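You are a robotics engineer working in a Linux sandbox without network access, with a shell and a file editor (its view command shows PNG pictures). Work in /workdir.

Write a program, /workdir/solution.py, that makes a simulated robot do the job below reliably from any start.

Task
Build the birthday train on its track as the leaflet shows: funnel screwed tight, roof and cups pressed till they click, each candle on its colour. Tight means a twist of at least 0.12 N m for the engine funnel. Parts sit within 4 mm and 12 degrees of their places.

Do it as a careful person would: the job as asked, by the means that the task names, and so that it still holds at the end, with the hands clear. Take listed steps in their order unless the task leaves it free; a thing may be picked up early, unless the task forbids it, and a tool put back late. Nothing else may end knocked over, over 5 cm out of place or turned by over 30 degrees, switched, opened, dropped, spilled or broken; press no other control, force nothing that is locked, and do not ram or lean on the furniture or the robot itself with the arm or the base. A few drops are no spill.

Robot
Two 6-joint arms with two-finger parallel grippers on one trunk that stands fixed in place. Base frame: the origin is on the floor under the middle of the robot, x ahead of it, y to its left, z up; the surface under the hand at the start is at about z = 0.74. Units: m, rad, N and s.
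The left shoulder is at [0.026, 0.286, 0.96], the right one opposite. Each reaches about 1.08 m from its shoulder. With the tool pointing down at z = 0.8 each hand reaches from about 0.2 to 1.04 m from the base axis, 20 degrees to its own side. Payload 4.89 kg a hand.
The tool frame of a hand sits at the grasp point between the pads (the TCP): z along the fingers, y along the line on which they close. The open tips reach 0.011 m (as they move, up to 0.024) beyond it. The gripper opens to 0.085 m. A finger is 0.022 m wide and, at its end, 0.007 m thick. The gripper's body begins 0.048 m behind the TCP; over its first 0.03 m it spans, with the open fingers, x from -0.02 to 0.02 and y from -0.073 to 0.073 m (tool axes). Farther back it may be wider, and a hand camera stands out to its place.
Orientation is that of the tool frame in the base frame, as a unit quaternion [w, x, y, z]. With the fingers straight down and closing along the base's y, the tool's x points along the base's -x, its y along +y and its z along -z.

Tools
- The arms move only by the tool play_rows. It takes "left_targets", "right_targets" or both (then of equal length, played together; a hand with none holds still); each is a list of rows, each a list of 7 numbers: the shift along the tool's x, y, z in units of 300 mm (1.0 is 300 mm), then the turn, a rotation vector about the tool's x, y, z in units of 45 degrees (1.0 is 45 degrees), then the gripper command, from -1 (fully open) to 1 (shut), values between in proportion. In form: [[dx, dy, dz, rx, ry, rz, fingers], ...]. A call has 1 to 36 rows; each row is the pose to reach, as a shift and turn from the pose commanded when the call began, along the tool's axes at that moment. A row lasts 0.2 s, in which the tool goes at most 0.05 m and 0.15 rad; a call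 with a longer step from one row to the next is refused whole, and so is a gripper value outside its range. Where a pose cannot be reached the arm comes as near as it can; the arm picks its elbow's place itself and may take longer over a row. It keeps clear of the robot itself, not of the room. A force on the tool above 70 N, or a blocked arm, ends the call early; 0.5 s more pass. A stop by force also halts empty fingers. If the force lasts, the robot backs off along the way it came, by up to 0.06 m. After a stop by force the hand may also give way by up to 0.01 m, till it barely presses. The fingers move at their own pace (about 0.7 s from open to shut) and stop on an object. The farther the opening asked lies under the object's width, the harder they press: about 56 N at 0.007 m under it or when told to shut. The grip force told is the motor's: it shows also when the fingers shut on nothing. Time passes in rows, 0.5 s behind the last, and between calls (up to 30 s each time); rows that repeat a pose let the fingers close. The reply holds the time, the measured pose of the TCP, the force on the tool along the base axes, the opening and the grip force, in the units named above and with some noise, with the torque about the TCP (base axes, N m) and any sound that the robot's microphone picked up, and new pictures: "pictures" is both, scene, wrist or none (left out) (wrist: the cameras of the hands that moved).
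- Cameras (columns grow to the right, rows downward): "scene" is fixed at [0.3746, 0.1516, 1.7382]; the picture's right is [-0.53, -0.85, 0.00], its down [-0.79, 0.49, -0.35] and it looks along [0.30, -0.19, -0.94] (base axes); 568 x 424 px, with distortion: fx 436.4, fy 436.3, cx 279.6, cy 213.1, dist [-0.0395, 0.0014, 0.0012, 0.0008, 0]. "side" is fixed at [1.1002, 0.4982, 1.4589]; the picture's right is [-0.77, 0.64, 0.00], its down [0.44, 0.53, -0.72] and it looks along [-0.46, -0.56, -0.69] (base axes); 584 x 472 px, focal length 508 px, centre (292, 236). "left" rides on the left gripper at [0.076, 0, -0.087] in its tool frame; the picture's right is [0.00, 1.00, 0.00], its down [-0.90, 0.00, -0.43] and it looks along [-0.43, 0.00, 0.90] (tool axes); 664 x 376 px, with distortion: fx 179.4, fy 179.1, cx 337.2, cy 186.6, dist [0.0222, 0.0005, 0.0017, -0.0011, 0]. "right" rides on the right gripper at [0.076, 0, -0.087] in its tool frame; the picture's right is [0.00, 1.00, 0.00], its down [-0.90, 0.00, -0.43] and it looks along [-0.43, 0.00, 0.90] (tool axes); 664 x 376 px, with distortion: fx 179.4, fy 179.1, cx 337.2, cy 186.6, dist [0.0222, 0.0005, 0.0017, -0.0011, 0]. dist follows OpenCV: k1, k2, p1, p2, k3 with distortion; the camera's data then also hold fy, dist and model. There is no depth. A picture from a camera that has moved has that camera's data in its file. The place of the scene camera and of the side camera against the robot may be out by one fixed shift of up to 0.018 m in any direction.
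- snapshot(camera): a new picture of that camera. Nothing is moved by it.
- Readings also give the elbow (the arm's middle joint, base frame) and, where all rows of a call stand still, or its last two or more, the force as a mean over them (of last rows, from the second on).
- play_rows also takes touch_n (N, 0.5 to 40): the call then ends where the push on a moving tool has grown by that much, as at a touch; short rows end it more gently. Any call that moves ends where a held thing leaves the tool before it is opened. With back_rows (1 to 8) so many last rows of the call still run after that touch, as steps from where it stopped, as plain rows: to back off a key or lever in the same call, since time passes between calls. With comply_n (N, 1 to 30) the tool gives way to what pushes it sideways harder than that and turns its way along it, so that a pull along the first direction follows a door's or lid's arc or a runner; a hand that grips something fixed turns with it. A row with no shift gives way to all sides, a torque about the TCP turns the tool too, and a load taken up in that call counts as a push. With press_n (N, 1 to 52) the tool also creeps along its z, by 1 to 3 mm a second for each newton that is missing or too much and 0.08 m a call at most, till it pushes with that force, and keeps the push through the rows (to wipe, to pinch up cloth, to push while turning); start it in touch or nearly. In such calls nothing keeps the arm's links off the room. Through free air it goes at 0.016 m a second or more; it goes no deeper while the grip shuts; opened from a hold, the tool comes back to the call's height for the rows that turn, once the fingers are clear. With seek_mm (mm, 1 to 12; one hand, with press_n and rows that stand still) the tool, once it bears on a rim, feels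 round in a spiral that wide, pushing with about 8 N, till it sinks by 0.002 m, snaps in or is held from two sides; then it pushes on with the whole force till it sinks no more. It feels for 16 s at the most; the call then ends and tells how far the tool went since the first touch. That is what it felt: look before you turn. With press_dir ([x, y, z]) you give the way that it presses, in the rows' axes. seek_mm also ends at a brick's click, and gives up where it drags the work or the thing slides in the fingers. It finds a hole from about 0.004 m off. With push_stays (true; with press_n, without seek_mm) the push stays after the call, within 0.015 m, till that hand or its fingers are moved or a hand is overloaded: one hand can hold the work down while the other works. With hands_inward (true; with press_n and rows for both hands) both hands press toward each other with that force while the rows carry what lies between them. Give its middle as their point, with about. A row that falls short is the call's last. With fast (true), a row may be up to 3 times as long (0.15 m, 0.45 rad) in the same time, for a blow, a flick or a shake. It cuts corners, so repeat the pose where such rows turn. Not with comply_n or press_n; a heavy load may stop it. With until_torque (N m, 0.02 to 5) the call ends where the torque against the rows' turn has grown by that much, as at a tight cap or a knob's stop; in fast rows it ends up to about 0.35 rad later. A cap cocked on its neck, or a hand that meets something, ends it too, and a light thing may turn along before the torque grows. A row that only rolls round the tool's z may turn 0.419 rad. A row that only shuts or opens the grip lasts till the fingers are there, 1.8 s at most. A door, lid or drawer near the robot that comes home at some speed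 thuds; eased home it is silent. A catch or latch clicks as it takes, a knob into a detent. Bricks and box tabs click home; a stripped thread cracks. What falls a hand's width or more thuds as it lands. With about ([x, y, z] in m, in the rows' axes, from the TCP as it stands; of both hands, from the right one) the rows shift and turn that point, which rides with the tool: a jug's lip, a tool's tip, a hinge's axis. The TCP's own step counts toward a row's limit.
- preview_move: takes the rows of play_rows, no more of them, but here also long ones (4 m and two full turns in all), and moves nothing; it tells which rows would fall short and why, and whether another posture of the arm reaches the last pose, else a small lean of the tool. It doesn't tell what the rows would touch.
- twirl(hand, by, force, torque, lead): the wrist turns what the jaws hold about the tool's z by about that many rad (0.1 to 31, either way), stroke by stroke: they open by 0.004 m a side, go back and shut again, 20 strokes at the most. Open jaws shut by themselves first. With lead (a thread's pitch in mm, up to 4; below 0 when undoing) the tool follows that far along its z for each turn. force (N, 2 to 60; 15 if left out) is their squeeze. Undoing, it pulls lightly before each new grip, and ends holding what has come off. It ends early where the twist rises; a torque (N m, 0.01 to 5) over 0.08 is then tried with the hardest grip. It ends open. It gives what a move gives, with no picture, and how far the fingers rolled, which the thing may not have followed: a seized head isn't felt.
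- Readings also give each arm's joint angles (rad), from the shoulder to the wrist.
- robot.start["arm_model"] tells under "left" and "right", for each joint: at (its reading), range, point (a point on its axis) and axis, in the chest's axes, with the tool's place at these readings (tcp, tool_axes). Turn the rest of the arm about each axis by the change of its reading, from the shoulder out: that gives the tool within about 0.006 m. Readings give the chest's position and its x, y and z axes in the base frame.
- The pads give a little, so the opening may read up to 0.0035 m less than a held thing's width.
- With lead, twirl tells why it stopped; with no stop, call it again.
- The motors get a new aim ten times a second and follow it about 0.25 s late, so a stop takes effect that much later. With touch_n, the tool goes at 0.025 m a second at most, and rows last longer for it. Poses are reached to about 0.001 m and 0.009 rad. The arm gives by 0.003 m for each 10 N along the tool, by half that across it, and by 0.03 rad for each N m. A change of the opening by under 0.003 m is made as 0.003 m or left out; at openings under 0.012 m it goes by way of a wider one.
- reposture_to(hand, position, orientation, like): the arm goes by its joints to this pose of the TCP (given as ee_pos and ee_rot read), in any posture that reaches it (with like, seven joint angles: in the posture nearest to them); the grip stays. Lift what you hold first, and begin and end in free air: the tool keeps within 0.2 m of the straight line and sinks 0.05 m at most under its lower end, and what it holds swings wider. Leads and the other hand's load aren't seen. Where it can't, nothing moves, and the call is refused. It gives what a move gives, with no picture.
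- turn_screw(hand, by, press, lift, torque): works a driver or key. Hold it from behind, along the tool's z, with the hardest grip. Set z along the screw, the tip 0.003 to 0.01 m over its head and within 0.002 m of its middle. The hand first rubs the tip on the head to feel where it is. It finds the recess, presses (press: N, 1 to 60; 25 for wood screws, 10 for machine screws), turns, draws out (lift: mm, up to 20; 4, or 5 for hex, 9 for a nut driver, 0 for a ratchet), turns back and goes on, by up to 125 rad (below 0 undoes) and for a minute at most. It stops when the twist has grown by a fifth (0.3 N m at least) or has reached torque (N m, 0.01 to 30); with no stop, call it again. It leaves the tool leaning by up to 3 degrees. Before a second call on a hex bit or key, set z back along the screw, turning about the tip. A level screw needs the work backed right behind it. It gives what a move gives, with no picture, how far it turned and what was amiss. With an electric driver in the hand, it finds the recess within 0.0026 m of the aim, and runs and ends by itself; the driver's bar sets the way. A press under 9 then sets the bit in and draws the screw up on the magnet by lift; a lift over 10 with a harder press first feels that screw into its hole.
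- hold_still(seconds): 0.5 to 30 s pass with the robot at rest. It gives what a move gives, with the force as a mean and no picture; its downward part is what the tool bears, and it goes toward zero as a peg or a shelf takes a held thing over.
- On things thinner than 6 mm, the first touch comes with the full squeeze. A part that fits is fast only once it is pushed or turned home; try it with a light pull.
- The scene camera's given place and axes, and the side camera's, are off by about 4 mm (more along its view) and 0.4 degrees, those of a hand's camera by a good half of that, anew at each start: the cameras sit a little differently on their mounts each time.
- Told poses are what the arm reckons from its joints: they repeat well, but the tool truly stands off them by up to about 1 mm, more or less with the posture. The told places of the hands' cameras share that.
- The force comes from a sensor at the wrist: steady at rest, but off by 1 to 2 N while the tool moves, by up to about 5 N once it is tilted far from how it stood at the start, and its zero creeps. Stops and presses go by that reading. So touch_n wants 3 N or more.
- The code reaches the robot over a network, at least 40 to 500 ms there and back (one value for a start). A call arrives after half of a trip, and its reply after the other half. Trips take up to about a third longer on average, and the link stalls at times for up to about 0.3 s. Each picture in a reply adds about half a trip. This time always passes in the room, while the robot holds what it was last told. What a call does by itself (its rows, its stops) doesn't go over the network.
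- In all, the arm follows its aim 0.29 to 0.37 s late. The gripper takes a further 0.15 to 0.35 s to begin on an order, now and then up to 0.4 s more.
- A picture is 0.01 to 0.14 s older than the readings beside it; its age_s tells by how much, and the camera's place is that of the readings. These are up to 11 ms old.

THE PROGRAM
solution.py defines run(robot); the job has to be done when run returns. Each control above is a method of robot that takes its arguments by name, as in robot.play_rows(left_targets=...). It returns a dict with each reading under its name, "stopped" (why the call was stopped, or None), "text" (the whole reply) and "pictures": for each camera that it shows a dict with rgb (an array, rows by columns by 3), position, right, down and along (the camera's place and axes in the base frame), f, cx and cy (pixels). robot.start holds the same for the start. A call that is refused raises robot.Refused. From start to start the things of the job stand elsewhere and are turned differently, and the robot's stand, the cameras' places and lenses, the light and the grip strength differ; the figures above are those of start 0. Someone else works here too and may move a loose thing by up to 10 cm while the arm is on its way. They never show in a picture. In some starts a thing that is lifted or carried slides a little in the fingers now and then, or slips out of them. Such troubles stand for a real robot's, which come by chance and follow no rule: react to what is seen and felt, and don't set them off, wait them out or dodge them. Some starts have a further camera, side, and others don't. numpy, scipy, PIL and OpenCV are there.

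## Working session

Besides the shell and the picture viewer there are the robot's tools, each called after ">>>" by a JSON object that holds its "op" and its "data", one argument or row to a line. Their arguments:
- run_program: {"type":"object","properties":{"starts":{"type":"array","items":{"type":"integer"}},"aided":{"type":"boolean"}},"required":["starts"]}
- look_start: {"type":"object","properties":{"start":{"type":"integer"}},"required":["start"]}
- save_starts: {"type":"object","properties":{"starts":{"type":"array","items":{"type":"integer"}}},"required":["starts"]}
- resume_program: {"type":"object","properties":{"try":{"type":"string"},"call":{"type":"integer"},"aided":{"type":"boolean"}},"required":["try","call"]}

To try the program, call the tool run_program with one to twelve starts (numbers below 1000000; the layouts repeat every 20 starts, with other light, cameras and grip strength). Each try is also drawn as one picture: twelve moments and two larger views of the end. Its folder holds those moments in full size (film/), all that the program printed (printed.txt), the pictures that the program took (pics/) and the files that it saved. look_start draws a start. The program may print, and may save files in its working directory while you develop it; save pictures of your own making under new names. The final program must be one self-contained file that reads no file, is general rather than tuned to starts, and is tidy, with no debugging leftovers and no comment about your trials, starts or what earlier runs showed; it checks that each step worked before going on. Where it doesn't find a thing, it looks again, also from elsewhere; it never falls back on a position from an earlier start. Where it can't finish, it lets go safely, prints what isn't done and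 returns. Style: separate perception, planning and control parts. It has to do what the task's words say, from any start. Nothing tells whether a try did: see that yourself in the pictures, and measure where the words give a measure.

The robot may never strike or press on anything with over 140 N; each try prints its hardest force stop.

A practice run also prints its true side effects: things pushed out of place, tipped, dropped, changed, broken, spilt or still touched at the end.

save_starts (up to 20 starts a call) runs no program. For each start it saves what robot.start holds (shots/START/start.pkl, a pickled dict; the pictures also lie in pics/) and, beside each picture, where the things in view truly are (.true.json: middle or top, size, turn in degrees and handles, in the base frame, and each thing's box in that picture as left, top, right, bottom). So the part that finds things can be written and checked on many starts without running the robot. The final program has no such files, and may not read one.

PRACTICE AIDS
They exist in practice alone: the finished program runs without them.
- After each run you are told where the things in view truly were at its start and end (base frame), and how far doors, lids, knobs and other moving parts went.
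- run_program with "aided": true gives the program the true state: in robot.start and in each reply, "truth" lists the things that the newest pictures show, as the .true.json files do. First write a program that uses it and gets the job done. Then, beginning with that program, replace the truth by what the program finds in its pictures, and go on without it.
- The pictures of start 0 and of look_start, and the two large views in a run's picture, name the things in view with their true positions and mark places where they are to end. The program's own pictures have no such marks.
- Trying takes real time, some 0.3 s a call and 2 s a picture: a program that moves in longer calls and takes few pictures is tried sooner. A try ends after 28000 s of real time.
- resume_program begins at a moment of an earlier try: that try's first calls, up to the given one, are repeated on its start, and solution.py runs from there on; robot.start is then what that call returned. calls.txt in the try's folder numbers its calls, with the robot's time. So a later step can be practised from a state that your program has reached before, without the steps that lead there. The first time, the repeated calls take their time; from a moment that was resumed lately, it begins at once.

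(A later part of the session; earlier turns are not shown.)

```bash
cd /workdir && cat src/c_vision.py && cat /tmp/l.py; cat dev/dumps.py
```

```text
# =============================================================================
# Perception: pictures, colours and model fitting
# =============================================================================

# Hue (degrees) with its tolerance, then the ranges of saturation and of brightness;
# colours are taken relative to the grey table top.
COLOURS = {
    "red": (356, 10, 0.50, 1.00, 0.25, 1.70),
    "pink": (328, 12, 0.28, 0.70, 0.55, 1.90),
    "purple": (268, 14, 0.35, 0.85, 0.35, 1.60),
    "blue": (212, 10, 0.45, 1.00, 0.25, 1.50),
    "teal": (177, 10, 0.45, 1.00, 0.25, 1.40),
    "green": (132, 14, 0.33, 1.00, 0.25, 1.30),
    "yellow": (46, 5, 0.65, 1.00, 0.50, 1.90),
    "brass": (41, 11, 0.55, 1.00, 0.25, 1.80),
    "orange": (25, 5, 0.72, 1.00, 0.45, 1.90),
    "wood": (34, 6, 0.36, 0.72, 0.35, 1.70),
    "groove": (34, 7, 0.36, 0.80, 0.15, 1.30),
    "maple": (40, 7, 0.25, 0.62, 0.40, 1.70),
    "paper": (0, 180, 0.00, 0.18, 0.65, 2.20),
    "print": (0, 180, 0.33, 1.00, 0.10, 1.60),
    "cream": (50, 25, 0.08, 0.35, 0.60, 1.90),
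    "white": (0, 180, 0.00, 0.22, 0.70, 2.20),
    "steel": (0, 180, 0.00, 0.30, 0.40, 1.70),
    "black": (0, 180, 0.00, 0.30, 0.00, 0.50),
    "table": (0, 180, 0.00, 0.14, 0.55, 1.30),
    HOLE: (0, 180, 0.00, 1.00, 0.00, 0.50),
}
PALE = ("paper", "cream", "white", "steel", HOLE)
IN_SHADOW = np.array([1, 1, 1, 1.1, 0.35, 1])
TABLE_AREA = (0.25, -0.70), (1.20, 0.60)
EDGE_NOISE = 1.0


def to_hsv(rgb):
    hsv = cv2.cvtColor(np.ascontiguousarray(rgb, np.float32).reshape(-1, 1, 3), cv2.COLOR_RGB2HSV)
    return hsv.reshape(rgb.shape)


def likeness(hsv, limits):
    """How well colours fit rows of COLOURS, from 0 to 1."""
    hue, tolerance, s0, s1, v0, v1 = np.moveaxis(np.asarray(limits, np.float32), -1, 0)
    h, s, v = np.moveaxis(hsv, -1, 0)
    chroma = s * v
    miss = (np.maximum(np.abs(wrap(h - hue, 360)) - tolerance, 0) / (3 + 1 / (chroma + 0.05))) ** 2
    miss += (np.maximum(np.maximum(s0 - s, s - s1), 0) / (0.05 + 0.02 / (v + 0.05))) ** 2
    miss += (np.maximum(np.maximum(v0 - v, v - v1), 0) / 0.07) ** 2
    return np.exp(-miss / 2)


def limits_of(materials):
    names, index = np.unique(materials, return_inverse=True)
    return np.array([COLOURS[name or "table"] for name in names], np.float32)[index]


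class View:
    """A picture with its camera; `blockers` are (solid, pose) pairs that ride in front of it."""

    def __init__(self, picture, camera, blockers=()):
        self.camera, self.blockers = camera, list(blockers)
        self.focal = np.array([picture["f"], picture.get("fy", picture["f"])], float)
        self.middle = np.array([picture["cx"], picture["cy"]], float)
        self.dist = np.array(picture.get("dist", np.zeros(5)), float)
        rgb = np.asarray(picture["rgb"], np.float32)
        self.size = np.array(rgb.shape[1::-1])
        self.rgb = rgb / self.table_colour(rgb)
        self.maps = {}

    def table_colour(self, rgb):
        """The commonest light grey among the pixels that look at the table top."""
        pixels = np.mgrid[0:self.size[0]:6, 0:self.size[1]:6].reshape(2, -1).T
        colours = cv2.blur(rgb, (5, 5))[pixels[:, 1], pixels[:, 0]]
        rays = self.rays(pixels)
        spots = self.on_level(pixels, TABLE_Z)
        grey = (np.ptp(colours, axis=1) < 0.25 * colours.max(1)) & (colours.max(1) > 60)
        on_table = grey & (rays[:, 2] < -0.6) & (np.abs(spots[:, :2] - (0.7, 0)) < 0.5).all(1)
        return np.median(colours[on_table if on_table.sum() > 50 else grey | ~grey.any()], axis=0)

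    def project(self, points):
        local = apply(inverse(self.camera), points)
        xy = np.clip(local[..., :2] / np.maximum(local[..., 2:], 1e-4), -3, 3)
        x, y = xy[..., 0], xy[..., 1]
        k1, k2, p1, p2, k3 = self.dist
        r2 = x * x + y * y
        radial = 1 + r2 * (k1 + r2 * (k2 + r2 * k3))
        bent = np.stack([x * radial + 2 * p1 * x * y + p2 * (r2 + 2 * x * x),
                         y * radial + p1 * (r2 + 2 * y * y) + 2 * p2 * x * y], -1)
        return bent * self.focal + self.middle

    def rays(self, pixels):
        flat = (np.asarray(pixels, float).reshape(-1, 1, 2) - self.middle) / self.focal
        xy = cv2.undistortPoints(flat, np.eye(3), self.dist).reshape(-1, 2)
        return unit(np.column_stack([xy, np.ones(len(xy))])) @ self.camera[:3, :3].T

    def on_level(self, pixels, z):
        rays = self.rays(pixels)
        return self.camera[:3, 3] + rays * ((z - self.camera[2, 3]) / np.minimum(rays[:, 2:], -1e-3))

    def contains(self, pixels, margin=3):
        return ((pixels > margin) & (pixels < self.size - 1 - margin)).all(-1)

    def sample(self, image, pixels):
        grid = pixels.reshape(len(pixels), -1, 2).astype(np.float32)
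        values = cv2.remap(image, grid, None, cv2.INTER_LINEAR, borderMode=cv2.BORDER_REPLICATE)
        return values.reshape(pixels.shape[:-1] + image.shape[2:])

    def colour_map(self, material):
        if "hsv" not in self.maps:
            self.maps["hsv"] = to_hsv(cv2.GaussianBlur(self.rgb, (0, 0), 0.7))
        if material not in self.maps:
            self.maps[material] = likeness(self.maps["hsv"], COLOURS[material]).astype(np.float32)
        return self.maps[material]

    def cast(self, solid, T, rays):
        return solid.cast(apply(inverse(T), self.camera[:3, 3]), rays @ T[:3, :3])

    def first_hit(self, things, rays):
        """Distance and material of the nearest of several (solid, pose) pairs along each ray."""
        depth, material = np.full(len(rays), np.inf), np.full(len(rays), "", "U8")
        for solid, T in things:
            d, m, _ = self.cast(solid, T, rays)
            material = np.where(d < depth, m, material)
            depth = np.minimum(depth, d)
        return depth, material


@dataclass
class Edges:
    """Points on the edges of a solid that a view should show, with the materials on both sides."""
    points: np.ndarray
    across: np.ndarray
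    sides: np.ndarray


def visible_edges(view, solid, T, others=(), focus=None, most=300, clear=1.8):
    eye = apply(inverse(T), view.camera[:3, 3])
    facing = [((eye - solid.starts) * n).sum(1) > 0 for n in (solid.left, solid.right)]
    index = np.flatnonzero((facing[0] != facing[1]) | (solid.sharp & (facing[0] | solid.edge_of_hole)))
    a, b = solid.starts[index], solid.ends[index]
    length = np.linalg.norm(view.project(apply(T, a)) - view.project(apply(T, b)), axis=1)
    length = np.minimum(length, 60 + np.minimum(length, 600) / 4)
    marks = np.arange(0.5, length.sum(), max(1.5, length.sum() / (3 * most)))
    ends = np.cumsum(length)
    k = np.searchsorted(ends, marks)
    share = 1 - (ends[k] - marks) / length[k]
    points = a[k] + share[:, None] * (b - a)[k]
    pixels = view.project(apply(T, points))
    along = unit(view.project(apply(T, points + 0.1 * MM * unit(b - a)[k])) - pixels)
    across = along[:, ::-1] * (1, -1)
    wanted = focus is None or np.linalg.norm(apply(T, points) - focus, axis=1) < 0.11
    ahead = apply(inverse(view.camera) @ T, points)[:, 2] > 0.05
    keep = np.flatnonzero(view.contains(pixels, 6) & wanted & ahead)
    if not len(keep):
        return Edges(points[keep], across[keep], np.zeros((0, 2), "U8"))
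    steps = np.array([-clear, -0.3, 0.3, clear])
    rays = view.rays(pixels[keep, None] + steps[:, None] * across[keep, None])
    depth, material, normal = view.cast(solid, T, rays)
    other_depth, other_material = view.first_hit(list(others) + view.blockers, rays)
    distance = np.linalg.norm(points[keep] - eye, axis=1)[:, None]
    hidden = (other_depth.reshape(-1, 4) < distance - 1.5 * MM).any(1)
    behind = other_depth < depth - 1.5 * MM
    material = np.where(behind, other_material, material).reshape(-1, 4)
    normal = np.where(behind[:, None], 0, normal).reshape(-1, 4, 3)
    in_front = (depth.reshape(-1, 4)[:, 1:3] > 0.99 * distance).any(1)
    agree = (normal[:, :-1] * normal[:, 1:]).sum(2)
    crease = (agree[:, 1] < 0.85) & (agree[:, [0, 2]] > 0.9).all(1) & (material[:, 1] != HOLE)
    clean = (material[:, 0] == material[:, 1]) & (material[:, 2] == material[:, 3])
    good = in_front & ~hidden & clean & ((material[:, 1] != material[:, 2]) | crease)
    keep = keep[good]
    return Edges(points[keep], across[keep], material[good, 1:3])


def find_edges(view, edges, T, span):
    """Where the picture shows each edge point, searched across it, and the weight of that find."""
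    pixels = view.project(apply(T, edges.points))
    steps = np.arange(-span - 2, span + 2.01, 0.5)
    line = pixels[:, None] + steps[:, None] * edges.across[:, None]
    along = edges.across[:, None, ::-1] * (0.8, -0.8)
    profile = sum(view.sample(view.rgb, line + k * along) for k in (-1, 0, 1)) / 3
    profile = cv2.GaussianBlur(profile, (5, 1), 1.0)
    contrast = np.linalg.norm(profile[:, 5:-3] - profile[:, 3:-5], axis=2)
    hsv = to_hsv(profile)
    beside = hsv[:, :-8], hsv[:, 8:]
    limits = [limits_of(edges.sides[:, k])[:, None] * IN_SHADOW for k in (0, 1)]
    score = contrast * np.exp(-(steps[4:-4] / span) ** 2)
    for k in (0, 1):
        fits = likeness(beside[k], limits[k])
        unknown = (edges.sides[:, k] == "")[:, None]
        score *= 0.02 + np.where(unknown, np.maximum(fits, 1 - likeness(beside[k], limits[1 - k])), fits)
        shaded = np.isin(edges.sides[:, k], (HOLE, "groove"))[:, None]
        score *= ~shaded | (beside[k][..., 2] < beside[1 - k][..., 2])
    peak = (contrast[:, 1:-1] >= contrast[:, :-2]) & (contrast[:, 1:-1] > contrast[:, 2:])
    score = score[:, 1:-1] * peak
    best = score.argmax(1)
    rows = np.arange(len(best))
    before, top, after = (contrast[rows, best + k] for k in range(3))
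    offset = steps[5:-5][best] + 0.25 * np.clip((after - before) / (2 * top - before - after + 1e-9), -1, 1)
    strength = score[rows, best] * np.exp((offset / span) ** 2)
    weight = strength ** 2 / (strength ** 2 + 0.1 ** 2)
    weight *= np.where(edges.sides[:, 0] == edges.sides[:, 1], 0.4, 1.0)
    return pixels + offset[:, None] * edges.across, weight
exec(open('/workdir/dev/dumps.py').read())
ims=[]; rows=[]
fs=sorted(glob.glob('runs/038_start93/d*leaf*'))[:3]+sorted(glob.glob('runs/038_start9[24]/d*leaf*'))
for f in fs:
    w,N,views,held=load_dump(f); view=views[0]
    T = Pattern([view], LEAFLET_PRINTS, w.leaflet.pose).climb(sliding_steps(6 * MM, 2 * DEG), 12)[1]
    body = Body([(LEAFLET_PRINTS, np.eye(4))], T, spread(8, 1, 0.3, 3))
    fit_bodies([view], [body], w.solids(w.leaflet), spans=(9, 6, 4))
    window = np.mgrid[-8:9:2, -4:5:2].reshape(2, -1).T
    im=np.clip(view.rgb[...,::-1]*150,0,255).astype(np.uint8); im=cv2.resize(im,None,fx=3,fy=3,interpolation=cv2.INTER_CUBIC); al=[]
    for colours, spots in ((w.wagons, LEAFLET_WAGONS), (w.figures, LEAFLET_FIGURES)):
        pixels = view.project(apply(body.pose, np.array([on_leaflet(window + spot) for spot in spots]) * MM))
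        print(f,{c:view.sample(view.colour_map(c), pixels).mean(1).round(2) for c in colours})
        for p in pixels: 
            cv2.polylines(im,[cv2.convexHull(((p+.5)*3-.5).round().astype(np.int32))],True,(0,0,255)); al.append(p)
    a=np.vstack(al)*3; lo=np.maximum(a.min(0)-70,0).astype(int); hi=(a.max(0)+70).astype(int); ims.append(im[lo[1]:hi[1],lo[0]:hi[0]])
sheet(ims)
exec(open('/workdir/dev/lib2.py').read())
def log(*a): pass
def heading(T): return np.arctan2(T[1,0],T[0,0])
class FakeHand:
    known=True; base=None; firm=False
    def __init__(s,T): s.pose=T
def load_dump(f):
    d=pickle.load(open(f,'rb')); w=World(); N={t.name:t for t in w.things}
    held=None; views=[]
    for n,(base,local,P,firm,built) in d['world'].items():
        t=N[n]; t.base,t.local,t.firm=N.get(base),local,firm
        if base in('left','right'): t.base=FakeHand(P@inverse(local)); held=t
    for v in d['views']:
        p=dict(v['pic']); p['rgb']=cv2.imdecode(p['png'],1)
        V=View(p,v['camera'],[(finger_shapes(round(v['gap']/MM)),v['tool'])]); V.tool=v['tool']; V.gap=v['gap']
        if held: V.blockers.append((held.solid,v['tool']@held.local))
        views.append(V)
    return w,N,views,held
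def fv(v,k=1000,d=2): return '('+' '.join(f'{x*k:.{d}f}' for x in v)+')'
def dd(A,B): return fv(A[:3,3]-B[:3,3])+fv(rotvec_of(A[:3,:3]@B[:3,:3].T),57.3)
def diag(view,bodies,others,s=2,name='',half=None):
    """green: inlier, yellow: found off, red: not found"""
    im=cv2.resize(np.clip(view.rgb[...,::-1]*150,0,255).astype(np.uint8),None,fx=s,fy=s,interpolation=cv2.INTER_CUBIC); allp=[]
    for b,v,T,e in body_edges([view],bodies,others):
        P=bodies[b].pose@T; found,w=find_edges(view,e,P,2.5); px=view.project(apply(P,e.points)); miss=np.linalg.norm(found-px,axis=1); allp.append(px)
        for p,m,ww,sd in zip(px,miss,w,e.sides):
            u=((p+.5)*s-.5).round().astype(int)
            c=(0,0,255) if ww<.04 else (0,255,0) if m<.9 else (0,255,255)
            if sd[0]==sd[1]: c=(255,100,0) if c!=(0,255,0) else (255,255,0)
            im[u[1]:u[1]+2,u[0]:u[0]+2]=c
    if allp:
        a=np.vstack(allp); lo=np.maximum((a.min(0)-12)*s,0).astype(int); hi=((a.max(0)+12)*s).astype(int); im=im[lo[1]:hi[1],lo[0]:hi[0]].copy()
    cv2.putText(im,name,(2,12),0,0.45,(0,0,255),1)
    return im
def sheet(ims,W=1700,out='/workdir/view/a.png'):
    rows=[[]]
    for im in ims:
        if sum(i.shape[1]+4 for i in rows[-1])+im.shape[1]>W and rows[-1]: rows.append([])
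        rows[-1].append(im)
    R=[np.hstack([np.pad(i,((0,4+max(j.shape[0] for j in r)-i.shape[0]),(0,4),(0,0))) for i in r]) for r in rows]
    w=max(r.shape[1] for r in R); cv2.imwrite(out,np.vstack([np.pad(r,((0,0),(0,w-r.shape[1]),(0,0))) for r in R]))
def group_body(w,t,unc=None,focus=None):
    g=w.firm_group(t); return Body([(x.solid,inverse(g[0].pose)@x.pose) for x in g],g[0].pose,ON_TABLE if unc is None else unc,focus=focus),g
class FH:
    load=None
    def __init__(s,side,arm): s.side=side; s.arm=Arm.__new__(Arm); s.arm.__dict__.update(arm)
    def is_above(s,T): return False
    @property
    def pose(s): return s.arm.tool_pose((0.42, np.copysign(0.52, s.arm.base[1]), TABLE_Z + 0.33))
def load_state(f):
    st=pickle.load(open(f,'rb')); w=World(); N={t.name:t for t in w.things}
    for n,(base,local,P,firm,built) in st['world'].items():
        t=N[n]; t.base,t.local,t.firm=N.get(base),local,firm
    H=[FH(s,h[0]) for s,h in zip(('left','right'),st['hands'])]
    return w,N,H,steps_of(w,*st['orders'])
tl=lambda T:round(np.degrees(np.arccos(np.clip(-T[2,2],-1,1))))
def pic_view(run,n,side,statefile,gap=.085):
    import json
    st=pickle.load(open(statefile,'rb')); _,mount,told,_,_=st['hands'][side=='right']
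    p=json.load(open(f'{run}/pics/{n:03d}_{side}.json')); p['rgb']=cv2.imread(f'{run}/pics/{n:03d}_{side}.png')[...,::-1].copy()
    C=camera_of(p); R=C[:3,:3]@told.T; tool=pose(C[:3,3]-R@np.array([.076,0,-.087]),R)
    return View(p,tool@mount,[(finger_shapes(round(gap/MM)),tool)])
```

```bash
cd /workdir && cat src/e_world.py && sed -n 100,135p src/b_shapes.py
```

```text
# =============================================================================
# Perception: the things on the table
# =============================================================================

FOUND, PRESENT, GLIMPSED = 0.58, 0.42, 0.3
MATCHED, WELL_MATCHED, RECOGNISED = 0.42, 0.62, 1.25
ON_TABLE, IN_HOLE, ANYHOW = spread(5, 0.6, 0.4, 6), spread(3, 0.6, 0.3, 4), spread(6, 6, 12, 12)
ROUGHLY, IN_SEAT, ASKEW = spread(8, 0.6, 0.1, 6), spread(2, 1.5, 3, 5), spread(2, 1, 1.5, 3)
CAMERA_SPREAD = np.repeat([2.5 * MM, 0.3 * DEG], 3)
STEADY_GRIP, SLID_GRIP, SWUNG_GRIP = (np.array([0.4 * MM, 0.3 * MM, slide * MM, 0.5 * DEG, swing * DEG, 0.4 * DEG])
                                      for slide, swing in ((0.4, 0.5), (3, 0.5), (3, 8)))


class Thing:
    """One thing; its pose is kept relative to its `base`, which is a thing, a hand or None."""

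    def __init__(self, name, kind):
        self.name, self.kind, self.solid = name, kind, kind.solid
        self.base = self.local = self.last_seen = None
        self.firm = False

    @property
    def pose(self):
        return self.local if self.base is None else self.base.pose @ self.local

    @property
    def known(self):
        return self.local is not None and (self.base is None or self.base.known)

    @property
    def middle(self):
        return apply(self.pose, self.solid.centre)

    @property
    def is_askew(self):
        return self.base is None and (self.pose[2, 2] < 0.98 or self.pose[2, 3] > TABLE_Z + 6 * MM)

    def put(self, T, base=None):
        self.base, self.local = base, T if base is None else inverse(base.pose) @ T

    def forget(self):
        if self.known:
            self.last_seen = self.middle
        self.base = self.local = None

    def body(self, T, uncertainty, *frame):
        return Body([(self.solid, np.eye(4))], T, uncertainty, *frame)


def standing_fit(thing, views, others):
    """Fit a thing that stands about where it is believed to; it may lean, or face the other way."""
    upright, shift = (IN_HOLE, 2 * MM) if thing.base else (ON_TABLE, 4 * MM)
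    likely = [thing.pose] + [by_colours(views[-1:], thing.solid, thing.pose @ facing, others, shift)
                             for facing in thing.kind.facings]
    around = [shifted(likely[1], (x, y, 0)) for x, y in arc((0, 0), 5 * MM, 0, 300, 6)]
    body = best_fit(views, [thing.body(T, upright) for T in likely], others)
    if body.match < WELL_MATCHED:
        body = best_fit(views, [thing.body(T, upright) for T in [body.pose] + around], others)
    if body.match < WELL_MATCHED:
        leaning = best_fit(views, [thing.body(T, ANYHOW) for T in [body.pose] + likely], others)
        body = leaning if leaning.match > body.match + 0.1 else body
    return body


def merit_of(body, views, others):
    """How well edges and colours bear out a loose body, less a penalty if it floats or is sunk in the table."""
    solid = body.members[0][0]
    height = lowest(solid, body.pose) - TABLE_Z
    floats = height > 3 * MM and not touches(solid, body.pose, others, 3 * MM)
    return body.match + Pattern(views, solid, body.pose, others).score() - 0.3 * floats - 50 * max(-height - 2 * MM, 0)


class World:
    """All things of the kit, and where they are believed to be."""

    def __init__(self):
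        self.track, self.leaflet = Thing("track", TRACK), Thing("leaflet", LEAFLET)
        self.chassis, self.boiler, self.cab = Thing("chassis", CHASSIS), Thing("boiler", BOILER), Thing("cab", CAB)
        self.roof, self.funnel = Thing("roof", ROOF), Thing("funnel", FUNNEL)
        self.wagons = {colour: Thing(f"{colour} wagon", kind) for colour, kind in WAGONS.items()}
        self.candles = {colour: Thing(f"{colour} candle", kind) for colour, kind in CANDLES.items()}
        self.cups = [Thing(f"cup {k + 1}", CUP) for k in range(4)]
        self.figures = {"orange": Thing("sun", SUN), "green": Thing("number", NUMBER)}
        self.racks = {Thing("candle rack", CANDLE_RACK): (list(self.candles.values()), CANDLE_HOLES),
                      Thing("figure rack", FIGURE_RACK): (list(self.figures.values()), FIGURE_HOLES)}
        self.things = [self.track, self.leaflet, *self.racks, self.chassis, *self.wagons.values(), self.boiler,
                       self.cab, self.roof, *self.figures.values(), *self.candles.values(), *self.cups, self.funnel]

    def solids(self, *without):
        return [(t.solid, t.pose) for t in self.things if t.known and t not in without]

    def missing(self):
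        return [t for t in self.things if not t.known]

    def firm_group(self, thing):
        """The lowest thing that this one is firmly joined to, and all that is firm on that."""
        while thing.firm:
            thing = thing.base
        group = [thing]
        for member in group:
            group += [t for t in self.things if t.firm and t.base is member]
        return group

    def find_missing(self, views):
        """Search the views for all unknown things, large ones first."""
        racked = [*self.candles.values(), *self.figures.values()]
        for thing in self.things:
            if not thing.known:
                find = (self.find_leaflet if thing is self.leaflet else self.find_rack if thing in self.racks
                        else self.find_in_rack if thing in racked else self.find_on_table)
                find(thing, views)

    def find_on_table(self, thing, views):
        kind, others = thing.kind, self.solids(thing)
        guesses = [(view, T) for view in views for spot in blobs(view, kind, others)
                   for T in poses_at(kind, np.eye(4), spot)]
        score, T = best_match(thing.solid, guesses, others)
        if score > FOUND:
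            thing.put(T)
        return thing.known

    def sightings(self, thing, views, middle, reach):
        """Spots where the views show a lost thing's colour, and no other thing that has moved there."""
        for view in views:
            self.refresh(view)
        return stray_spots(views, thing.kind, self.solids(thing), middle, reach, reach / 50)

    def find_close(self, thing, views, spot):
        """Find a thing in its rack, or else in any attitude, from close views all round a spot."""
        if self.find_in_rack(thing, views) and not self.measure_loose(thing, views):
            thing.forget()
        return thing.known or self.find_anyhow(thing, views, spot)

    def find_anyhow(self, thing, views, spot):
        others = self.solids(thing)
        for centre in stray_spots(views, thing.kind, others, spot, 0.05, 3 * MM)[:1]:
            poses = likely_poses(thing.kind, views, others, centre)
            upright = [pose(T[:3, 3] * (1, 1, 0) + TABLE_Z * UP, turn_onto(T[:3, 2], UP) @ T[:3, :3])
                       for T in poses if T[2, 2] > 0.9 and T[2, 3] < TABLE_Z + 6 * MM]
            bodies = [thing.body(T, ON_TABLE) for T in upright] + [thing.body(T, ANYHOW) for T in poses]
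            for body in bodies:
                fit_bodies(views, [body], others, (9, 6, 4, 3, 2.5))
            merits = [merit_of(body, views, others) + 0.1 * (k < len(upright)) for k, body in enumerate(bodies)]
            log("anyhow", thing, views, bodies, merits, spot, self)
            if max(merits, default=0) > RECOGNISED:
                thing.put(thing.kind.settled(bodies[np.argmax(merits)].pose))
        return thing.known

    def find_rack(self, rack, views):
        """The racks look alike, so each is told by what stands in it."""
        inside = [thing for thing in self.racks[rack][0] if thing.local is None or thing.base is rack]
        others, matches = self.solids(rack), []
        for view in views:
            for spot in blobs(view, rack.kind, others):
                score, T = best_match(rack.solid, [(view, T) for T in poses_at(rack.kind, np.eye(4), spot)], others)
                if score > PRESENT:
                    filled = np.mean([self.in_holes(thing, rack, T, [view])[0] for thing in inside] or [score])
                    log("rack", rack, T, score, filled)
                    matches += [(score + filled, T)] if filled > GLIMPSED else []
        if matches:
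            rack.put(max(matches, key=lambda match: match[0])[1])
            for thing in inside:
                self.find_in_rack(thing, views)
        return rack.known

    def in_holes(self, thing, rack, rack_pose, views):
        """The best (score, pose) of a thing in the holes of a rack."""
        others = self.solids(thing, rack, *self.racks[rack][0]) + [(rack.solid, rack_pose)]
        poses = [rack_pose @ at(*hole) @ facing for hole in self.racks[rack][1] for facing in thing.kind.facings]
        patterns = [Pattern([view], thing.solid, T, others) for view in views for T in poses]
        climbs = [(p.climb(sliding_steps(3 * MM, 0)[:2], 4)[0], p.pose) for p in patterns if p.visible > 0.4]
        return max(climbs, key=lambda pair: pair[0], default=(0.0, None))

    def find_in_rack(self, thing, views):
        for rack, (contents, _) in self.racks.items():
            if thing in contents and rack.known:
                score, T = self.in_holes(thing, rack, rack.pose, views)
                if score > PRESENT:
                    thing.put(T, rack)
        return thing.known

    def find_leaflet(self, leaflet, views):
        """The leaflet stands somewhere behind the track and faces it."""
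        if not self.track.known:
            return
        guesses = [self.track.pose @ pose((x * MM, y * MM, 0), turn_z(yaw * DEG))
                   for x in range(-160, 161, 40) for y in (80, 130, 180) for yaw in (-10, 0, 10)]
        view = max(views, key=lambda v: Pattern([v], LEAFLET_PRINTS, guesses[len(guesses) // 2]).area)
        score, T = best_match(LEAFLET_PRINTS, [(view, T) for T in guesses], self.solids())
        if score > FOUND:
            leaflet.put(T)

    def read_leaflet(self, view):
        """The wagons' and the figures' colours from front to rear, or None if they are not clear."""
        T = Pattern([view], LEAFLET_PRINTS, self.leaflet.pose).climb(sliding_steps(6 * MM, 2 * DEG), 12)[1]
        body = Body([(LEAFLET_PRINTS, np.eye(4))], T, spread(8, 1, 0.3, 3))
        fit_bodies([view], [body], self.solids(self.leaflet), spans=(9, 6, 4))
        window = np.mgrid[-8:9:2, -4:5:2].reshape(2, -1).T
        orders = []
        for colours, spots in ((self.wagons, LEAFLET_WAGONS), (self.figures, LEAFLET_FIGURES)):
            pixels = view.project(apply(body.pose, np.array([on_leaflet(window + spot) for spot in spots]) * MM))
            share = {colour: view.sample(view.colour_map(colour), pixels).mean(1) for colour in colours}
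            ranked = sorted((sum(share[c][k] for k, c in enumerate(order)), order)
                            for order in itertools.permutations(colours))
            if ranked[-1][0] - ranked[-2][0] < 0.15:
                return None
            orders.append(ranked[-1][1])
        self.leaflet.put(body.pose)
        return orders

    def refresh(self, view):
        """Forget the loose things that a view shows to be gone, and search it for them."""
        gone = []
        for thing in self.things:
            if thing.known and thing.base is None and thing is not self.leaflet:
                pattern = Pattern([view], thing.solid, thing.pose, self.solids(thing), 18)
                if pattern.visible > 0.6 and pattern.area > 120:
                    if pattern.climb(sliding_steps(3 * MM, 4 * DEG), 3)[0] < PRESENT:
                        gone.append((thing, thing.pose))
        for thing, old_pose in gone:
            thing.forget()
            if not (self.find_rack if thing in self.racks else self.find_on_table)(thing, [view]):
                thing.put(old_pose)

    def camera_error(self, thing, views):
        """The error of the camera that took views from all round a thing, or None if the thing is not seen."""
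        others = self.solids(thing)
        body = thing.body(by_colours(views, thing.solid, thing.pose, others), ROUGHLY)
        error = fit_bodies(views, [body], others, (12, 12, 9, 7, 5, 4, 3, 2.5), CAMERA_SPREAD)
        if body.match < WELL_MATCHED:
            return None
        thing.put(body.pose)
        return error

    def measure(self, things, views, uncertainty, focus=None):
        """Fit things, each with what is firm on it, to the views; tells whether the first one matched."""
        groups = [self.firm_group(thing) for thing in things]
        others = self.solids(*itertools.chain(*groups))

        def fit(poses):
            fitted = [Body([(t.solid, inverse(g[0].pose) @ t.pose) for t in g], T, uncertainty,
                           focus=focus if g[0] is self.track else None) for g, T in zip(groups, poses)]
            fit_bodies(views, fitted, others)
            return fitted

        bodies = fit([g[0].pose for g in groups])
        if min(body.match for body in bodies) < WELL_MATCHED:
            second = fit([by_colours(views, g[0].solid, g[0].pose, self.solids(g[0])) for g in groups])
            bodies = [b if b.match > a.match + 0.1 else a for a, b in zip(bodies, second)]
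        if bodies[0].match < MATCHED:
            return False
        for group, body in zip(groups, bodies):
            if body.match > 0.33:
                group[0].put(body.pose, group[0].base)
        return True

    def measure_loose(self, thing, views):
        """Measure a thing that is only roughly known; tells whether it was seen."""
        if thing.base in self.racks:
            self.measure_loose(thing.base, views)
        others = self.solids(thing)
        if thing.is_askew:
            T = by_colours(views, thing.solid, thing.pose, others, 2 * MM)
            body = best_fit(views, [thing.body(guess, ASKEW) for guess in (thing.pose, T)], others)
            body.pose = thing.kind.settled(body.pose)
        else:
            body = standing_fit(thing, views, others)
        seen = body.match > MATCHED and not body.is_refuted
        if seen:
            thing.put(body.pose, thing.base)
        return seen

    def measure_held(self, part, view, grasp):
        """Measure how a part sits between the pads; it may have slid down, or swung about their middle.

        The picture of a thin part, which is seen edge on, does not tell that.
        """
        hand, others = part.base, self.solids(part)
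        view.blockers = view.blockers[:1]
        y, pivot = hand.pose[:3, 1], apply(hand.pose, grasp.pivot)
        z = unit(UP - y * y[2])
        axes = np.column_stack([np.cross(y, z), y, z])

        def fit(uncertainty, moves):
            guesses = [nudged(part.pose, np.r_[-slide * MM * z, swing * DEG * y], pivot) for slide, swing in moves]
            return best_fit([view], [part.body(T, uncertainty, axes, pivot) for T in guesses], others)

        body = fit(STEADY_GRIP, [(0, 0)])
        log("fit", body)
        for uncertainty, moves, margin in ((SLID_GRIP, itertools.product((0, 4, 8, 12), [0]), 0.08),
                                           (SWUNG_GRIP, itertools.product((0, 6), (0, -12, 12, -24, 24)), 0.12)):
            if grasp.width > THIN and body.match < 0.78:
                slipped = fit(uncertainty, moves)
                log("refit", slipped)
                body = slipped if slipped.match > max(body.match + margin, MATCHED) else body
        log("inhand", hand, part, body, view, self)
        if not body.is_refuted:
            part.put(body.pose, hand)
        view.blockers.append((part.solid, part.pose))
        return not body.is_refuted

    def sits(self, part, views):
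        """Whether the views show a part where it is believed to sit on its base, which is measured anew."""
        if part.base:
            self.measure([part.base], views, IN_HOLE, part.middle)
        group = self.firm_group(part)
        body = Body([(t.solid, inverse(part.pose) @ t.pose) for t in group], part.pose, IN_SEAT)
        fit_bodies(views, [body], self.solids(*group), (9, 6, 4, 2.5))
        log("placed", part, body, views, self)
        distance = np.linalg.norm(apply(body.pose, part.solid.centre) - part.middle)
        angle = np.linalg.norm(rotvec_of(inverse(part.pose) @ body.pose) * (1, 1, part.kind.turns != ROUND))
        return not body.is_refuted and distance < 3.5 * MM and angle < 8 * DEG
    return [prism(rounded_rectangle(-84.6, 84.6, -21.9, 21.9, 3), 0, 23, "wood", smooth=True)] + [
        lathe([(6.85, z), (6.85, 23)], HOLE, (x, y), sides=16) for x, y, z in CANDLE_HOLES]


def figure_rack_pieces():
    return [prism(rounded_rectangle(-64.8, 64.8, -17.9, 17.9, 3), 0, 23.2, "wood", smooth=True)] + [
        box(x - 11, x + 11, -4.5, 4.5, z, 23.2, HOLE) for x, _, z in FIGURE_HOLES]


LEAFLET_LEAN = turn([-30.4 * DEG, 0, 0])
LEAFLET_WAGONS = [(321, 41), (347, 41), (373, 41), (399, 41)]
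LEAFLET_FIGURES = [(143, 68), (199, 62)]


def on_leaflet(outline, behind=0.0):
    return ring(outline, behind, "y") @ LEAFLET_LEAN.T


def print_pieces():
    """The two large pictures of the finished train, by which the leaflet is found."""
    outlines = rectangle(263.3, 418.5, 28.9, 64.6), [(99, 42), (243, 22), (251, 45), (108, 64)]
    return [Piece([on_leaflet(outline, -0.2), on_leaflet(outline)], "print") for outline in outlines]


def leaflet_pieces():
    """The sheet and the room that its stand takes behind it."""
    sheet = rectangle(-4, 438, 0, 313)
    return [Piece([on_leaflet(sheet), on_leaflet(sheet, 15)], "paper"),
            prism([(3, 0), (190, 0), (110, 182)], 0, 434, "paper", "x")]


@dataclass(frozen=True)
class Grip:
    """The pads close along `axis` on a point of a part; their tips pass it by `depth` (mm)."""
    point: tuple
    axis: str
```

```bash
cd /workdir && cat src/h_job.py
```

```text
# =============================================================================
# Control: both hands
# =============================================================================

ALL_ROUND = (0, 0), (25 * DEG, -2.3), (30 * DEG, -0.9), (30 * DEG, 0.9), (25 * DEG, 2.3)


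class Crew:
    """The two hands, moved so that they keep clear of the things and of each other."""

    def __init__(self, link, world):
        self.world = world
        self.hands = [Hand(link, side) for side in ("left", "right")]

    def obstacles(self, hand):
        return self.world.solids(hand.load) + [(h.shape, h.pose) for h in self.hands if h is not hand]

    def is_clear(self, hand, T, margin=15 * MM):
        return hand.arm.is_clear(T, hand.spread, self.obstacles(hand), margin, hand.load, margin)

    def nearest_hand(self, point):
        return max(self.hands, key=lambda hand: hand.arm.wrist(point, -UP)[0])

    def go(self, hand, goal, look=False):
        return hand.follow(hand.arm.route(hand.pose, goal, hand.spread, self.obstacles(hand), hand.load), look)

    def park(self, *but):
        for hand in self.hands:
            if hand not in but and not is_within(hand.pose, hand.home, 0.02, 0.3):
                self.go(hand, hand.home)

    def bring(self, hand, T, look=False):
        """Move one hand to a pose, with the other one out of its way."""
        self.park(hand)
        return self.go(hand, T, look)

    def look_at(self, target, hand=None, tilt=0.0, roll=0.0, distance=0.17):
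        """A picture of a point, from as near as there is room; the tool tilts away from its camera."""
        hand = hand or self.nearest_hand(target)
        self.park(hand)
        if not hand.load:
            hand.asked_gap = FULL_GAP
        direction = hand.arm.tool_pose(target, -UP, roll)[:3, :3] @ (-np.sin(tilt), 0, np.cos(tilt))
        for extra, back in sorted(itertools.product(np.arange(0, 0.3, 0.02), np.arange(0, 0.2, 0.04)), key=sum):
            T = hand.facing(target - (back, 0, 0), direction, roll, distance + extra)
            if self.is_clear(hand, T, 30 * MM):
                return self.go(hand, T, look=True)
        raise NoRoom("there is no room to look")

    def look_round(self, target, distance):
        """Pictures of a point from above and from all sides where there is room."""
        views = []
        for tilt, roll in ALL_ROUND:
            with contextlib.suppress(NoRoom):
                views.append(self.look_at(target, None, tilt, roll, distance))
        return views

    def look_from_high(self, hand, x, y, tilt=0.0, roll=0.0):
        hand.asked_gap = FULL_GAP
        T = hand.arm.tool_pose((x, y, TABLE_Z + 0.31), turn([0, -tilt * DEG, 0]) @ -UP, roll)
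        return self.bring(hand, T, look=True)

    def two_views(self, hand, hover, variant=0, shift=(0, 0, 0)):
        """Pictures from beside a hover pose and from the pose itself, where the hand then stays."""
        self.park(hand)
        offsets = np.roll([(-50, 45, 0), (-50, -45, 0), (-70, 0, 0), (0, 60, 0), (0, -60, 0), (50, 0, 0)], -variant, 0)
        asides = (raised(shifted(hover, hover[:3, :3] @ offset * (MM, MM, 0) + shift), height)
                  for height in (0.015, 0.04, 0.07, 0.1) for offset in offsets)
        aside = itertools.islice((T for T in asides if self.is_clear(hand, T)), 1)
        return [self.go(hand, T, look=True) for T in [*aside, hover]]


# =============================================================================
# Control: looking round
# =============================================================================

SURVEY = {"left": [(0.5, 0.22, 0), (0.82, 0.3, 0), (0.72, -0.05, 20)], "right": [(0.5, -0.27, 0), (0.82, -0.35, 0)]}
CALIBRATION = (0, -2.3, 0.17), (30 * DEG, -1.1, 0.15), (0, 0, 0.26), (30 * DEG, 1.1, 0.15), (0, 2.3, 0.17)


class Scout:
    """Takes the pictures from which the world is learnt."""

    def __init__(self, crew, world):
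        self.crew, self.world = crew, world

    def survey(self):
        """Find all things, and calibrate the cameras."""
        crew, world = self.crew, self.world
        views = {hand: [crew.look_from_high(hand, *place) for place in SURVEY[hand.side]] for hand in crew.hands}
        world.find_missing(sum(views.values(), []))
        log("survey", world)
        sweep = self.sweep()
        while world.missing() and (view := next(sweep, None)):
            world.find_missing([view])
            log("search", world, None, view)
        if not (world.track.known and world.leaflet.known):
            raise Setback("the track or the leaflet cannot be found")
        for hand in crew.hands[::-1]:
            error = self.calibrate(hand)
            for view in views[hand]:
                view.camera = view.camera @ error
        for thing in world.things:
            if thing.known and thing is not world.leaflet:
                world.measure([thing], sum(views.values(), []), ROUGHLY)
        for part in world.missing():
            if part.kind.grips:
                with contextlib.suppress(Setback):
                    self.search(part, None)

    def calibrate(self, hand):
        """Correct how the camera sits on the hand, from pictures all round a vehicle; returns the correction."""
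        vehicles = [t for t in [self.world.chassis, *self.world.wagons.values()] if t.known]
        vehicles.sort(key=lambda t: np.linalg.norm(t.middle[:2] - (0.55, 0.3 * hand.arm.base[1])))
        for vehicle in vehicles:
            views = [self.crew.look_at(vehicle.middle, hand, *way) for way in CALIBRATION]
            error = self.world.camera_error(vehicle, views)
            log("calibrate", hand, vehicle, views, error)
            if error is not None:
                hand.mount = hand.mount @ error
                return error
            self.world.refresh(views[-1])
        raise Setback(f"the {hand.side} camera cannot be calibrated")

    def read_leaflet(self):
        target = apply(self.world.leaflet.pose, on_leaflet([(260, 50)])[0] * MM)
        for distance in (0.22, 0.17, 0.27):
            view = self.crew.look_at(target, tilt=35 * DEG, distance=distance)
            orders = self.world.read_leaflet(view)
            log("leaflet", view, orders, self.world)
            if orders:
                return orders
        raise Setback("the leaflet cannot be read")

    def sweep(self):
        """Pictures from all over the table, taken as they are asked for."""
        for roll, x, y in itertools.product((0, 2.4), (0.86, 0.68, 0.48), (-0.42, -0.15, 0.12, 0.38)):
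            yield self.crew.look_from_high(self.crew.nearest_hand(np.array([x, y, 1.0])), x, y, 0, roll)

    def search(self, part, near):
        """Look for a lost part, first round a point, then all over the table."""
        crew, world = self.crew, self.world
        distance = 0.15 + part.solid.radius
        if near is not None:
            near = np.array([*near[:2], TABLE_Z + 0.02])
            views = crew.look_round(near, distance)
            for spot in world.sightings(part, views, near, 0.2):
                close = views if np.linalg.norm(spot - near) < 0.04 else crew.look_round(spot, distance)
                if world.find_close(part, close, spot):
                    return
        for spot in world.sightings(part, list(self.sweep()), np.mean(TABLE_AREA, 0), 0.65):
            if world.find_close(part, crew.look_round(spot, distance), spot):
                return
        raise Setback(f"the {part.name} is not to be seen")

    def look_at_seat(self, step):
        """Look whether a part is at its seat, and how it sits there."""
        part = step.part
        part.put(step.goal(), step.base)
        views = [self.crew.look_at(part.middle, roll=roll) for roll in (-0.8, 0.8)]
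        step.seated = self.world.sits(part, views) and step.finish != "screw"
        if not step.seated and not self.world.measure_loose(part, views):
            part.forget()

    def find_again(self, step):
        """Look for the part of a step that went wrong, first where it was last."""
        part = step.part
        part.forget()
        step.seated = False
        near = part.last_seen
        if near is not None and np.linalg.norm((near - step.goal()[:3, 3])[:2]) < 0.04:
            self.look_at_seat(step)
        if not part.known:
            self.search(part, near)

    def inspect(self, steps):
        """Look along the finished train; returns the steps whose parts are not in their places."""
        world = self.world
        spots = apply(world.track.pose, np.array([(x, 20, 50) for x in (60, 220, 370)]) * MM)
        views = [self.crew.look_at(spot, distance=0.2) for spot in spots]
        log("inspect", world, steps, views)
        loose = [step for step in steps if not step.part.firm]
        for step in loose:
            step.part.put(step.base.pose @ step.seat, step.base)
        doubtful = [step for step in loose if not world.sits(step.part, views)]
        for step in doubtful:
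            self.look_at_seat(step)
        return [step for step in doubtful if not step.seated]


# =============================================================================
# Control: the job
# =============================================================================

ATTEMPTS, MOST_TRANSFERS = 8, 6
# Where a figure's slot is felt for, in mm along and across it, the likeliest spots first.
HOPS = sorted(itertools.product(2.2 * np.arange(-4, 5), range(-2, 3)), key=lambda hop: abs(hop[0]) + 1.8 * hop[1] ** 2)
HOP_ROUNDS = [HOPS[:3] + HOPS[first:first + 14] for first in (3, 17, 31)]
# The funnel's thread, and the turn that is asked for at a time and in all.
TWIST, PITCH, THREAD_TURN = 0.2, 1 * MM, 19.0
STROKES_TURN, MOST_TURN = 5.2, 45.0


def persist(action, remedy):
    """Do something; after a setback, apply the remedy and try again."""
    for attempt in range(ATTEMPTS):
        try:
            if attempt:
                remedy()
            return action()
        except Setback as setback:
            print(f"Setback: {setback}")
            log("setback")
    raise Setback("too many setbacks")


class Builder:
    """Carries out the steps of the leaflet."""

    def __init__(self, robot):
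        self.link, self.world = Link(robot), World()
        self.crew = Crew(self.link, self.world)
        self.scout = Scout(self.crew, self.world)
        self.planner = Planner(self.world, self.crew.hands)
        self.steps, self.taken_from = [], None

    def build(self):
        self.steps = persist(self.prepare, self.let_go)
        self.work_through()
        for step in persist(lambda: self.scout.inspect(self.steps), self.let_go):
            step.done = False
        self.work_through()

    def prepare(self):
        self.scout.survey()
        return steps_of(self.world, *self.scout.read_leaflet())

    def work_through(self):
        for step in self.steps:
            log("begin", self)
            if not step.done:
                persist(functools.partial(self.carry_out, step), functools.partial(self.recover, step))

    def carry_out(self, step):
        part = step.part
        for _ in range(MOST_TRANSFERS):
            if not part.known:
                self.scout.find_again(step)
            if not step.seated:
                self.advance(step)
        if not step.seated:
            raise Setback(f"the {part.name} gets no nearer to its place")
        if step.finish == "click" and not self.link.clicked:
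            self.press_home(part)
        part.firm, step.done = step.finish != "rest", True

    def advance(self, step):
        """Bring a part to its seat, to a stopover, or at least to where it can be grasped."""
        try:
            transfer = self.approach(step)
        except NoGrasp:
            self.drag(step.part)
        else:
            self.take(transfer)
            self.deliver(transfer)

    def recover(self, step):
        self.let_go()
        if not step.part.firm:
            self.scout.find_again(step)

    def let_go(self):
        """Lift the hands clear, and put back what they still hold."""
        for hand in self.crew.hands:
            if hand.load and hand.is_gripping:
                hand.rise()
                T = self.taken_from @ inverse(hand.load.local)
                self.crew.bring(hand, raised(T, 0.035))
                hand.feel(raised(T, -8 * MM), 2.5 * MM, 4)
            if hand.load:
                hand.load.put(hand.load.pose)
                hand.load = None
            if hand.pose[2, 3] < CLEAR_Z:
                hand.set_gap(min(max(hand.gap + 8 * MM, hand.asked_gap), FULL_GAP))
                hand.rise()

    def withdraw(self):
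        persist(self.let_go, lambda: None)
        persist(self.crew.park, self.let_go)

    def approach(self, step):
        """Hover over the part and measure it from close by; returns the transfer to make from there."""
        part, world = step.part, self.world
        if any(thing.base is part for thing in world.things):
            raise Setback(f"the {part.name} cannot be moved with parts on it")
        transfer = self.planner.plan(step)
        for variant in range(4):
            hand, spot = transfer.hand, part.middle
            hand.asked_gap = transfer.pick.opening
            views = self.crew.two_views(hand, hand.over(part, transfer.pick.tool), variant)
            world.refresh(views[-1])
            seen = world.measure_loose(part, views)
            log("pick", part, views, seen, world)
            if not seen and np.linalg.norm(part.middle - spot) < 5 * MM:
                raise Setback(f"the {part.name} is not where it was")
            transfer = self.planner.plan(step)
            if seen and transfer.hand is hand and hand.is_above(transfer.pick.tool):
                return transfer
        raise Setback(f"the {part.name} cannot be approached")

    def take(self, transfer):
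        hand, hold, part = transfer.hand, transfer.pick, transfer.step.part
        hand.asked_gap = hold.opening
        hand.follow([hand.over(part, hold.tool, 8 * MM)])
        if hand.feel(hold.tool, 5 * MM, 6):
            self.planner.snags.append(hold.tool[:3, 1])
            raise Setback(f"the fingers met something on the way to the {part.name}")
        hand.set_gap(max(transfer.grasp.width - 9 * MM, 0))
        log("grip", hand, transfer)
        held = hold.tool @ inverse(transfer.grasp.tool)
        widest = transfer.grasp.width if is_within(held, hold.part, np.inf, 1 * DEG) else hold.opening - 6 * MM
        if not transfer.grasp.width - 2.5 * MM < hand.gap < widest + 2.5 * MM:
            raise Setback(f"the {part.name} is not between the fingers")
        across = hand.pose[:3, 1]
        part.put(shifted(held, across * (across @ (hand.pose - hold.tool)[:3, 3])), hand)
        hand.load, self.taken_from, self.planner.snags = part, hold.part, []

    def deliver(self, transfer):
        """Put the held part in its place, let go, and check that it sits. What is on its thread is not lifted."""
        step, hand = transfer.step, transfer.hand
        part, turned = step.part, inverse(step.goal()) @ transfer.place.part
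        if not (step.screwed and is_within(part.pose, step.goal(), 6 * MM, np.pi)):
            self.carry(transfer, turned)
        hand.load = None
        part.put(step.goal() @ turned, step.base)
        if step.finish == "screw":
            self.screw(hand, step)
        step.seated = part.firm = step.finish == "screw" or (step.finish == "click" and self.link.clicked)
        hand.set_gap(max(transfer.place.opening, hand.gap + 4 * MM))
        view = hand.follow([hand.over(part, hand.pose)], look=True)
        step.seated = part.firm or self.world.sits(part, [view])
        in_doubt = transfer.pick.part[2, 2] < 0.98 and highest(part.solid, part.pose) < TABLE_Z + TALL
        if not step.base and (in_doubt or not step.seated):
            part.forget()
        elif not step.seated:
            raise Setback(f"the {part.name} does not sit in its place")

    def carry(self, transfer, turned):
        """Lift the held part, take it to its seat and insert it there."""
        step, hand = transfer.step, transfer.hand
        hand.follow([raised(hand.pose, transfer.pick.lift)])
        self.link.clicked, step.screwed = False, 0.0

        def seated():
            return step.goal() @ turned @ inverse(step.part.local)

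        for attempt in range(3):
            if not self.aim(transfer, raised(seated(), transfer.place.lift), attempt):
                self.world.refresh(self.crew.look_at(step.goal()[:3, 3], hand, distance=0.27))
            elif self.insert(transfer, seated(), attempt):
                return
        raise Setback(f"the {step.part.name} does not go in")

    def aim(self, transfer, hover, variant):
        """Hover over the seat, and measure it and the part in the fingers; tells whether the seat was seen."""
        step, hand, world = transfer.step, transfer.hand, self.world
        if not step.base:
            world.measure_held(step.part, self.crew.bring(hand, hover, look=True), transfer.grasp)
            return True
        views = self.crew.two_views(hand, hover, variant, -0.05 * step.goal()[:3, 0] * bool(step.ahead))
        if not world.measure_held(step.part, views[-1], transfer.grasp):
            raise Setback(f"the {step.part.name} does not sit well in the fingers")
        seen = world.measure(step.references, views, ON_TABLE, step.goal()[:3, 3])
        log("target", step, views, seen, world)
        return seen

    def insert(self, transfer, seated, attempt):
        """Put the held part into its seat, or else lift it again; tells whether it sits.

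        A tall figure would swing in the fingers if it were dragged round a rim, so it hops from spot to spot.
        """
        step, hand, lift = transfer.step, transfer.hand, transfer.place.lift
        spots, remedies = [seated], []
        if step.base and step.part in self.world.figures.values():
            across, others = seated[:3, 1], self.world.solids(step.part)
            spots = [shifted(seated, (a * np.cross(across, UP) + b * across) * MM) for a, b in HOP_ROUNDS[attempt]]
            spots, remedies = [T for T in spots if not touches(hand.shape, T, others, -2 * MM)], [{}]
        elif step.base and not step.part.kind.coupling:
            remedies = [{}, {"seek_mm": 3 + 2 * attempt}]
        for spot in spots:
            hand.move(raised(spot, lift))
            if self.lower(hand, step, spot, list(remedies)):
                return True
            hand.follow([raised(hand.pose, spot[2, 3] + lift - hand.pose[2, 3])])
        return False

    def lower(self, hand, step, seated, remedies):
        """Lower the part until it sits, with one way of pressing after another if it catches; tells whether it sits."""
        def height():
            return hand.pose[2, 3] - seated[2, 3]

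        sure = 3 * MM if remedies and step.finish == "rest" else step.play
        while True:
            before = height()
            hand.feel(raised(seated, -step.play), 2.5 * MM, 5)
            log("felt", hand, seated)
            stuck = height() > before - 1.5 * MM
            if height() < sure or (stuck and not remedies):
                return height() < step.play and np.linalg.norm((hand.pose - seated)[:2, 3]) < 4.5 * MM
            if stuck:
                hand.press(8, **remedies.pop(0))
                log("sought", hand, seated)

    def poke(self, hand, touch):
        """Lower the shut fingertips until they touch."""
        hand.set_gap(0)
        self.crew.bring(hand, raised(touch, 8 * MM))
        hand.move(raised(touch, 8 * MM))
        hand.feel(raised(touch, -3 * MM), 2.5 * MM, 4)
        log("felt", hand, touch)

    def drag(self, part):
        """Drag a part over the table under the shut fingertips; it is then to be looked for anew."""
        hand, touch, shift = self.planner.dragging(part)
        self.poke(hand, touch)
        hand.press(6, shift=shift)
        log("dragged", hand, shifted(touch, shift), shift)
        part.put(shifted(part.pose, shift))
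        part.forget()
        hand.rise()

    def press_home(self, part):
        """Press on a part with shut fingers, ever harder, until it clicks."""
        poke = self.planner.poking(part, apply(part.pose, (0, 0, part.solid.high[2])))
        if not poke:
            raise Setback(f"the {part.name} cannot be pressed")
        hand, touch = poke
        self.poke(hand, touch)
        direction = -UP
        for force in (12, 20, 28, 36, 44, 52):
            if not self.link.clicked:
                hand.press(force, direction)
                log("pressed", hand, touch)
                direction = direction + 0.5 * hand.force * (1, 1, 0) / force
        hand.follow([raised(touch, 15 * MM)])
        if not self.link.clicked:
            raise Setback(f"the {part.name} does not click")

    def screw(self, hand, step):
        """Screw a part tight. The hand drifts as it twirls, so it returns to the axis every few strokes.

        A part that jams early, or whose thread never takes, is undone, to be put on anew.
        """
        start, before, tight = hand.pose, step.screwed, False
        while not tight and step.screwed < MOST_TURN:
            sunk = min(step.screwed - before, THREAD_TURN) / (2 * np.pi) * PITCH
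            hand.move(hand.arm.tool_pose(start[:3, 3] - sunk * UP, start[:3, 2], hand.arm.slack_and_roll(hand.pose)[1]))
            rolled, tight = hand.twirl(STROKES_TURN, PITCH, TWIST)
            log("twirled", hand, start)
            step.screwed += rolled
            if hand.gap < THIN or not (rolled or tight):
                raise Setback(f"the fingers lost the {step.part.name}")
        if not tight or step.screwed < THREAD_TURN / 2:
            hand.twirl(-min(step.screwed + 3, THREAD_TURN), -PITCH, 2 * TWIST)
            step.screwed = 0.0
            raise Setback(f"the {step.part.name} does not run on its thread")


def run(robot):
    builder = Builder(robot)
    for stage in (builder.build, builder.withdraw):
        try:
            stage()
        except Setback as setback:
            print(f"Giving up: {setback}")
    undone = [step.part.name for step in builder.steps if not step.done] if builder.steps else ["the whole train"]
    print(f"Not done: {', '.join(undone)}" if undone else "Done: the train is built")
```

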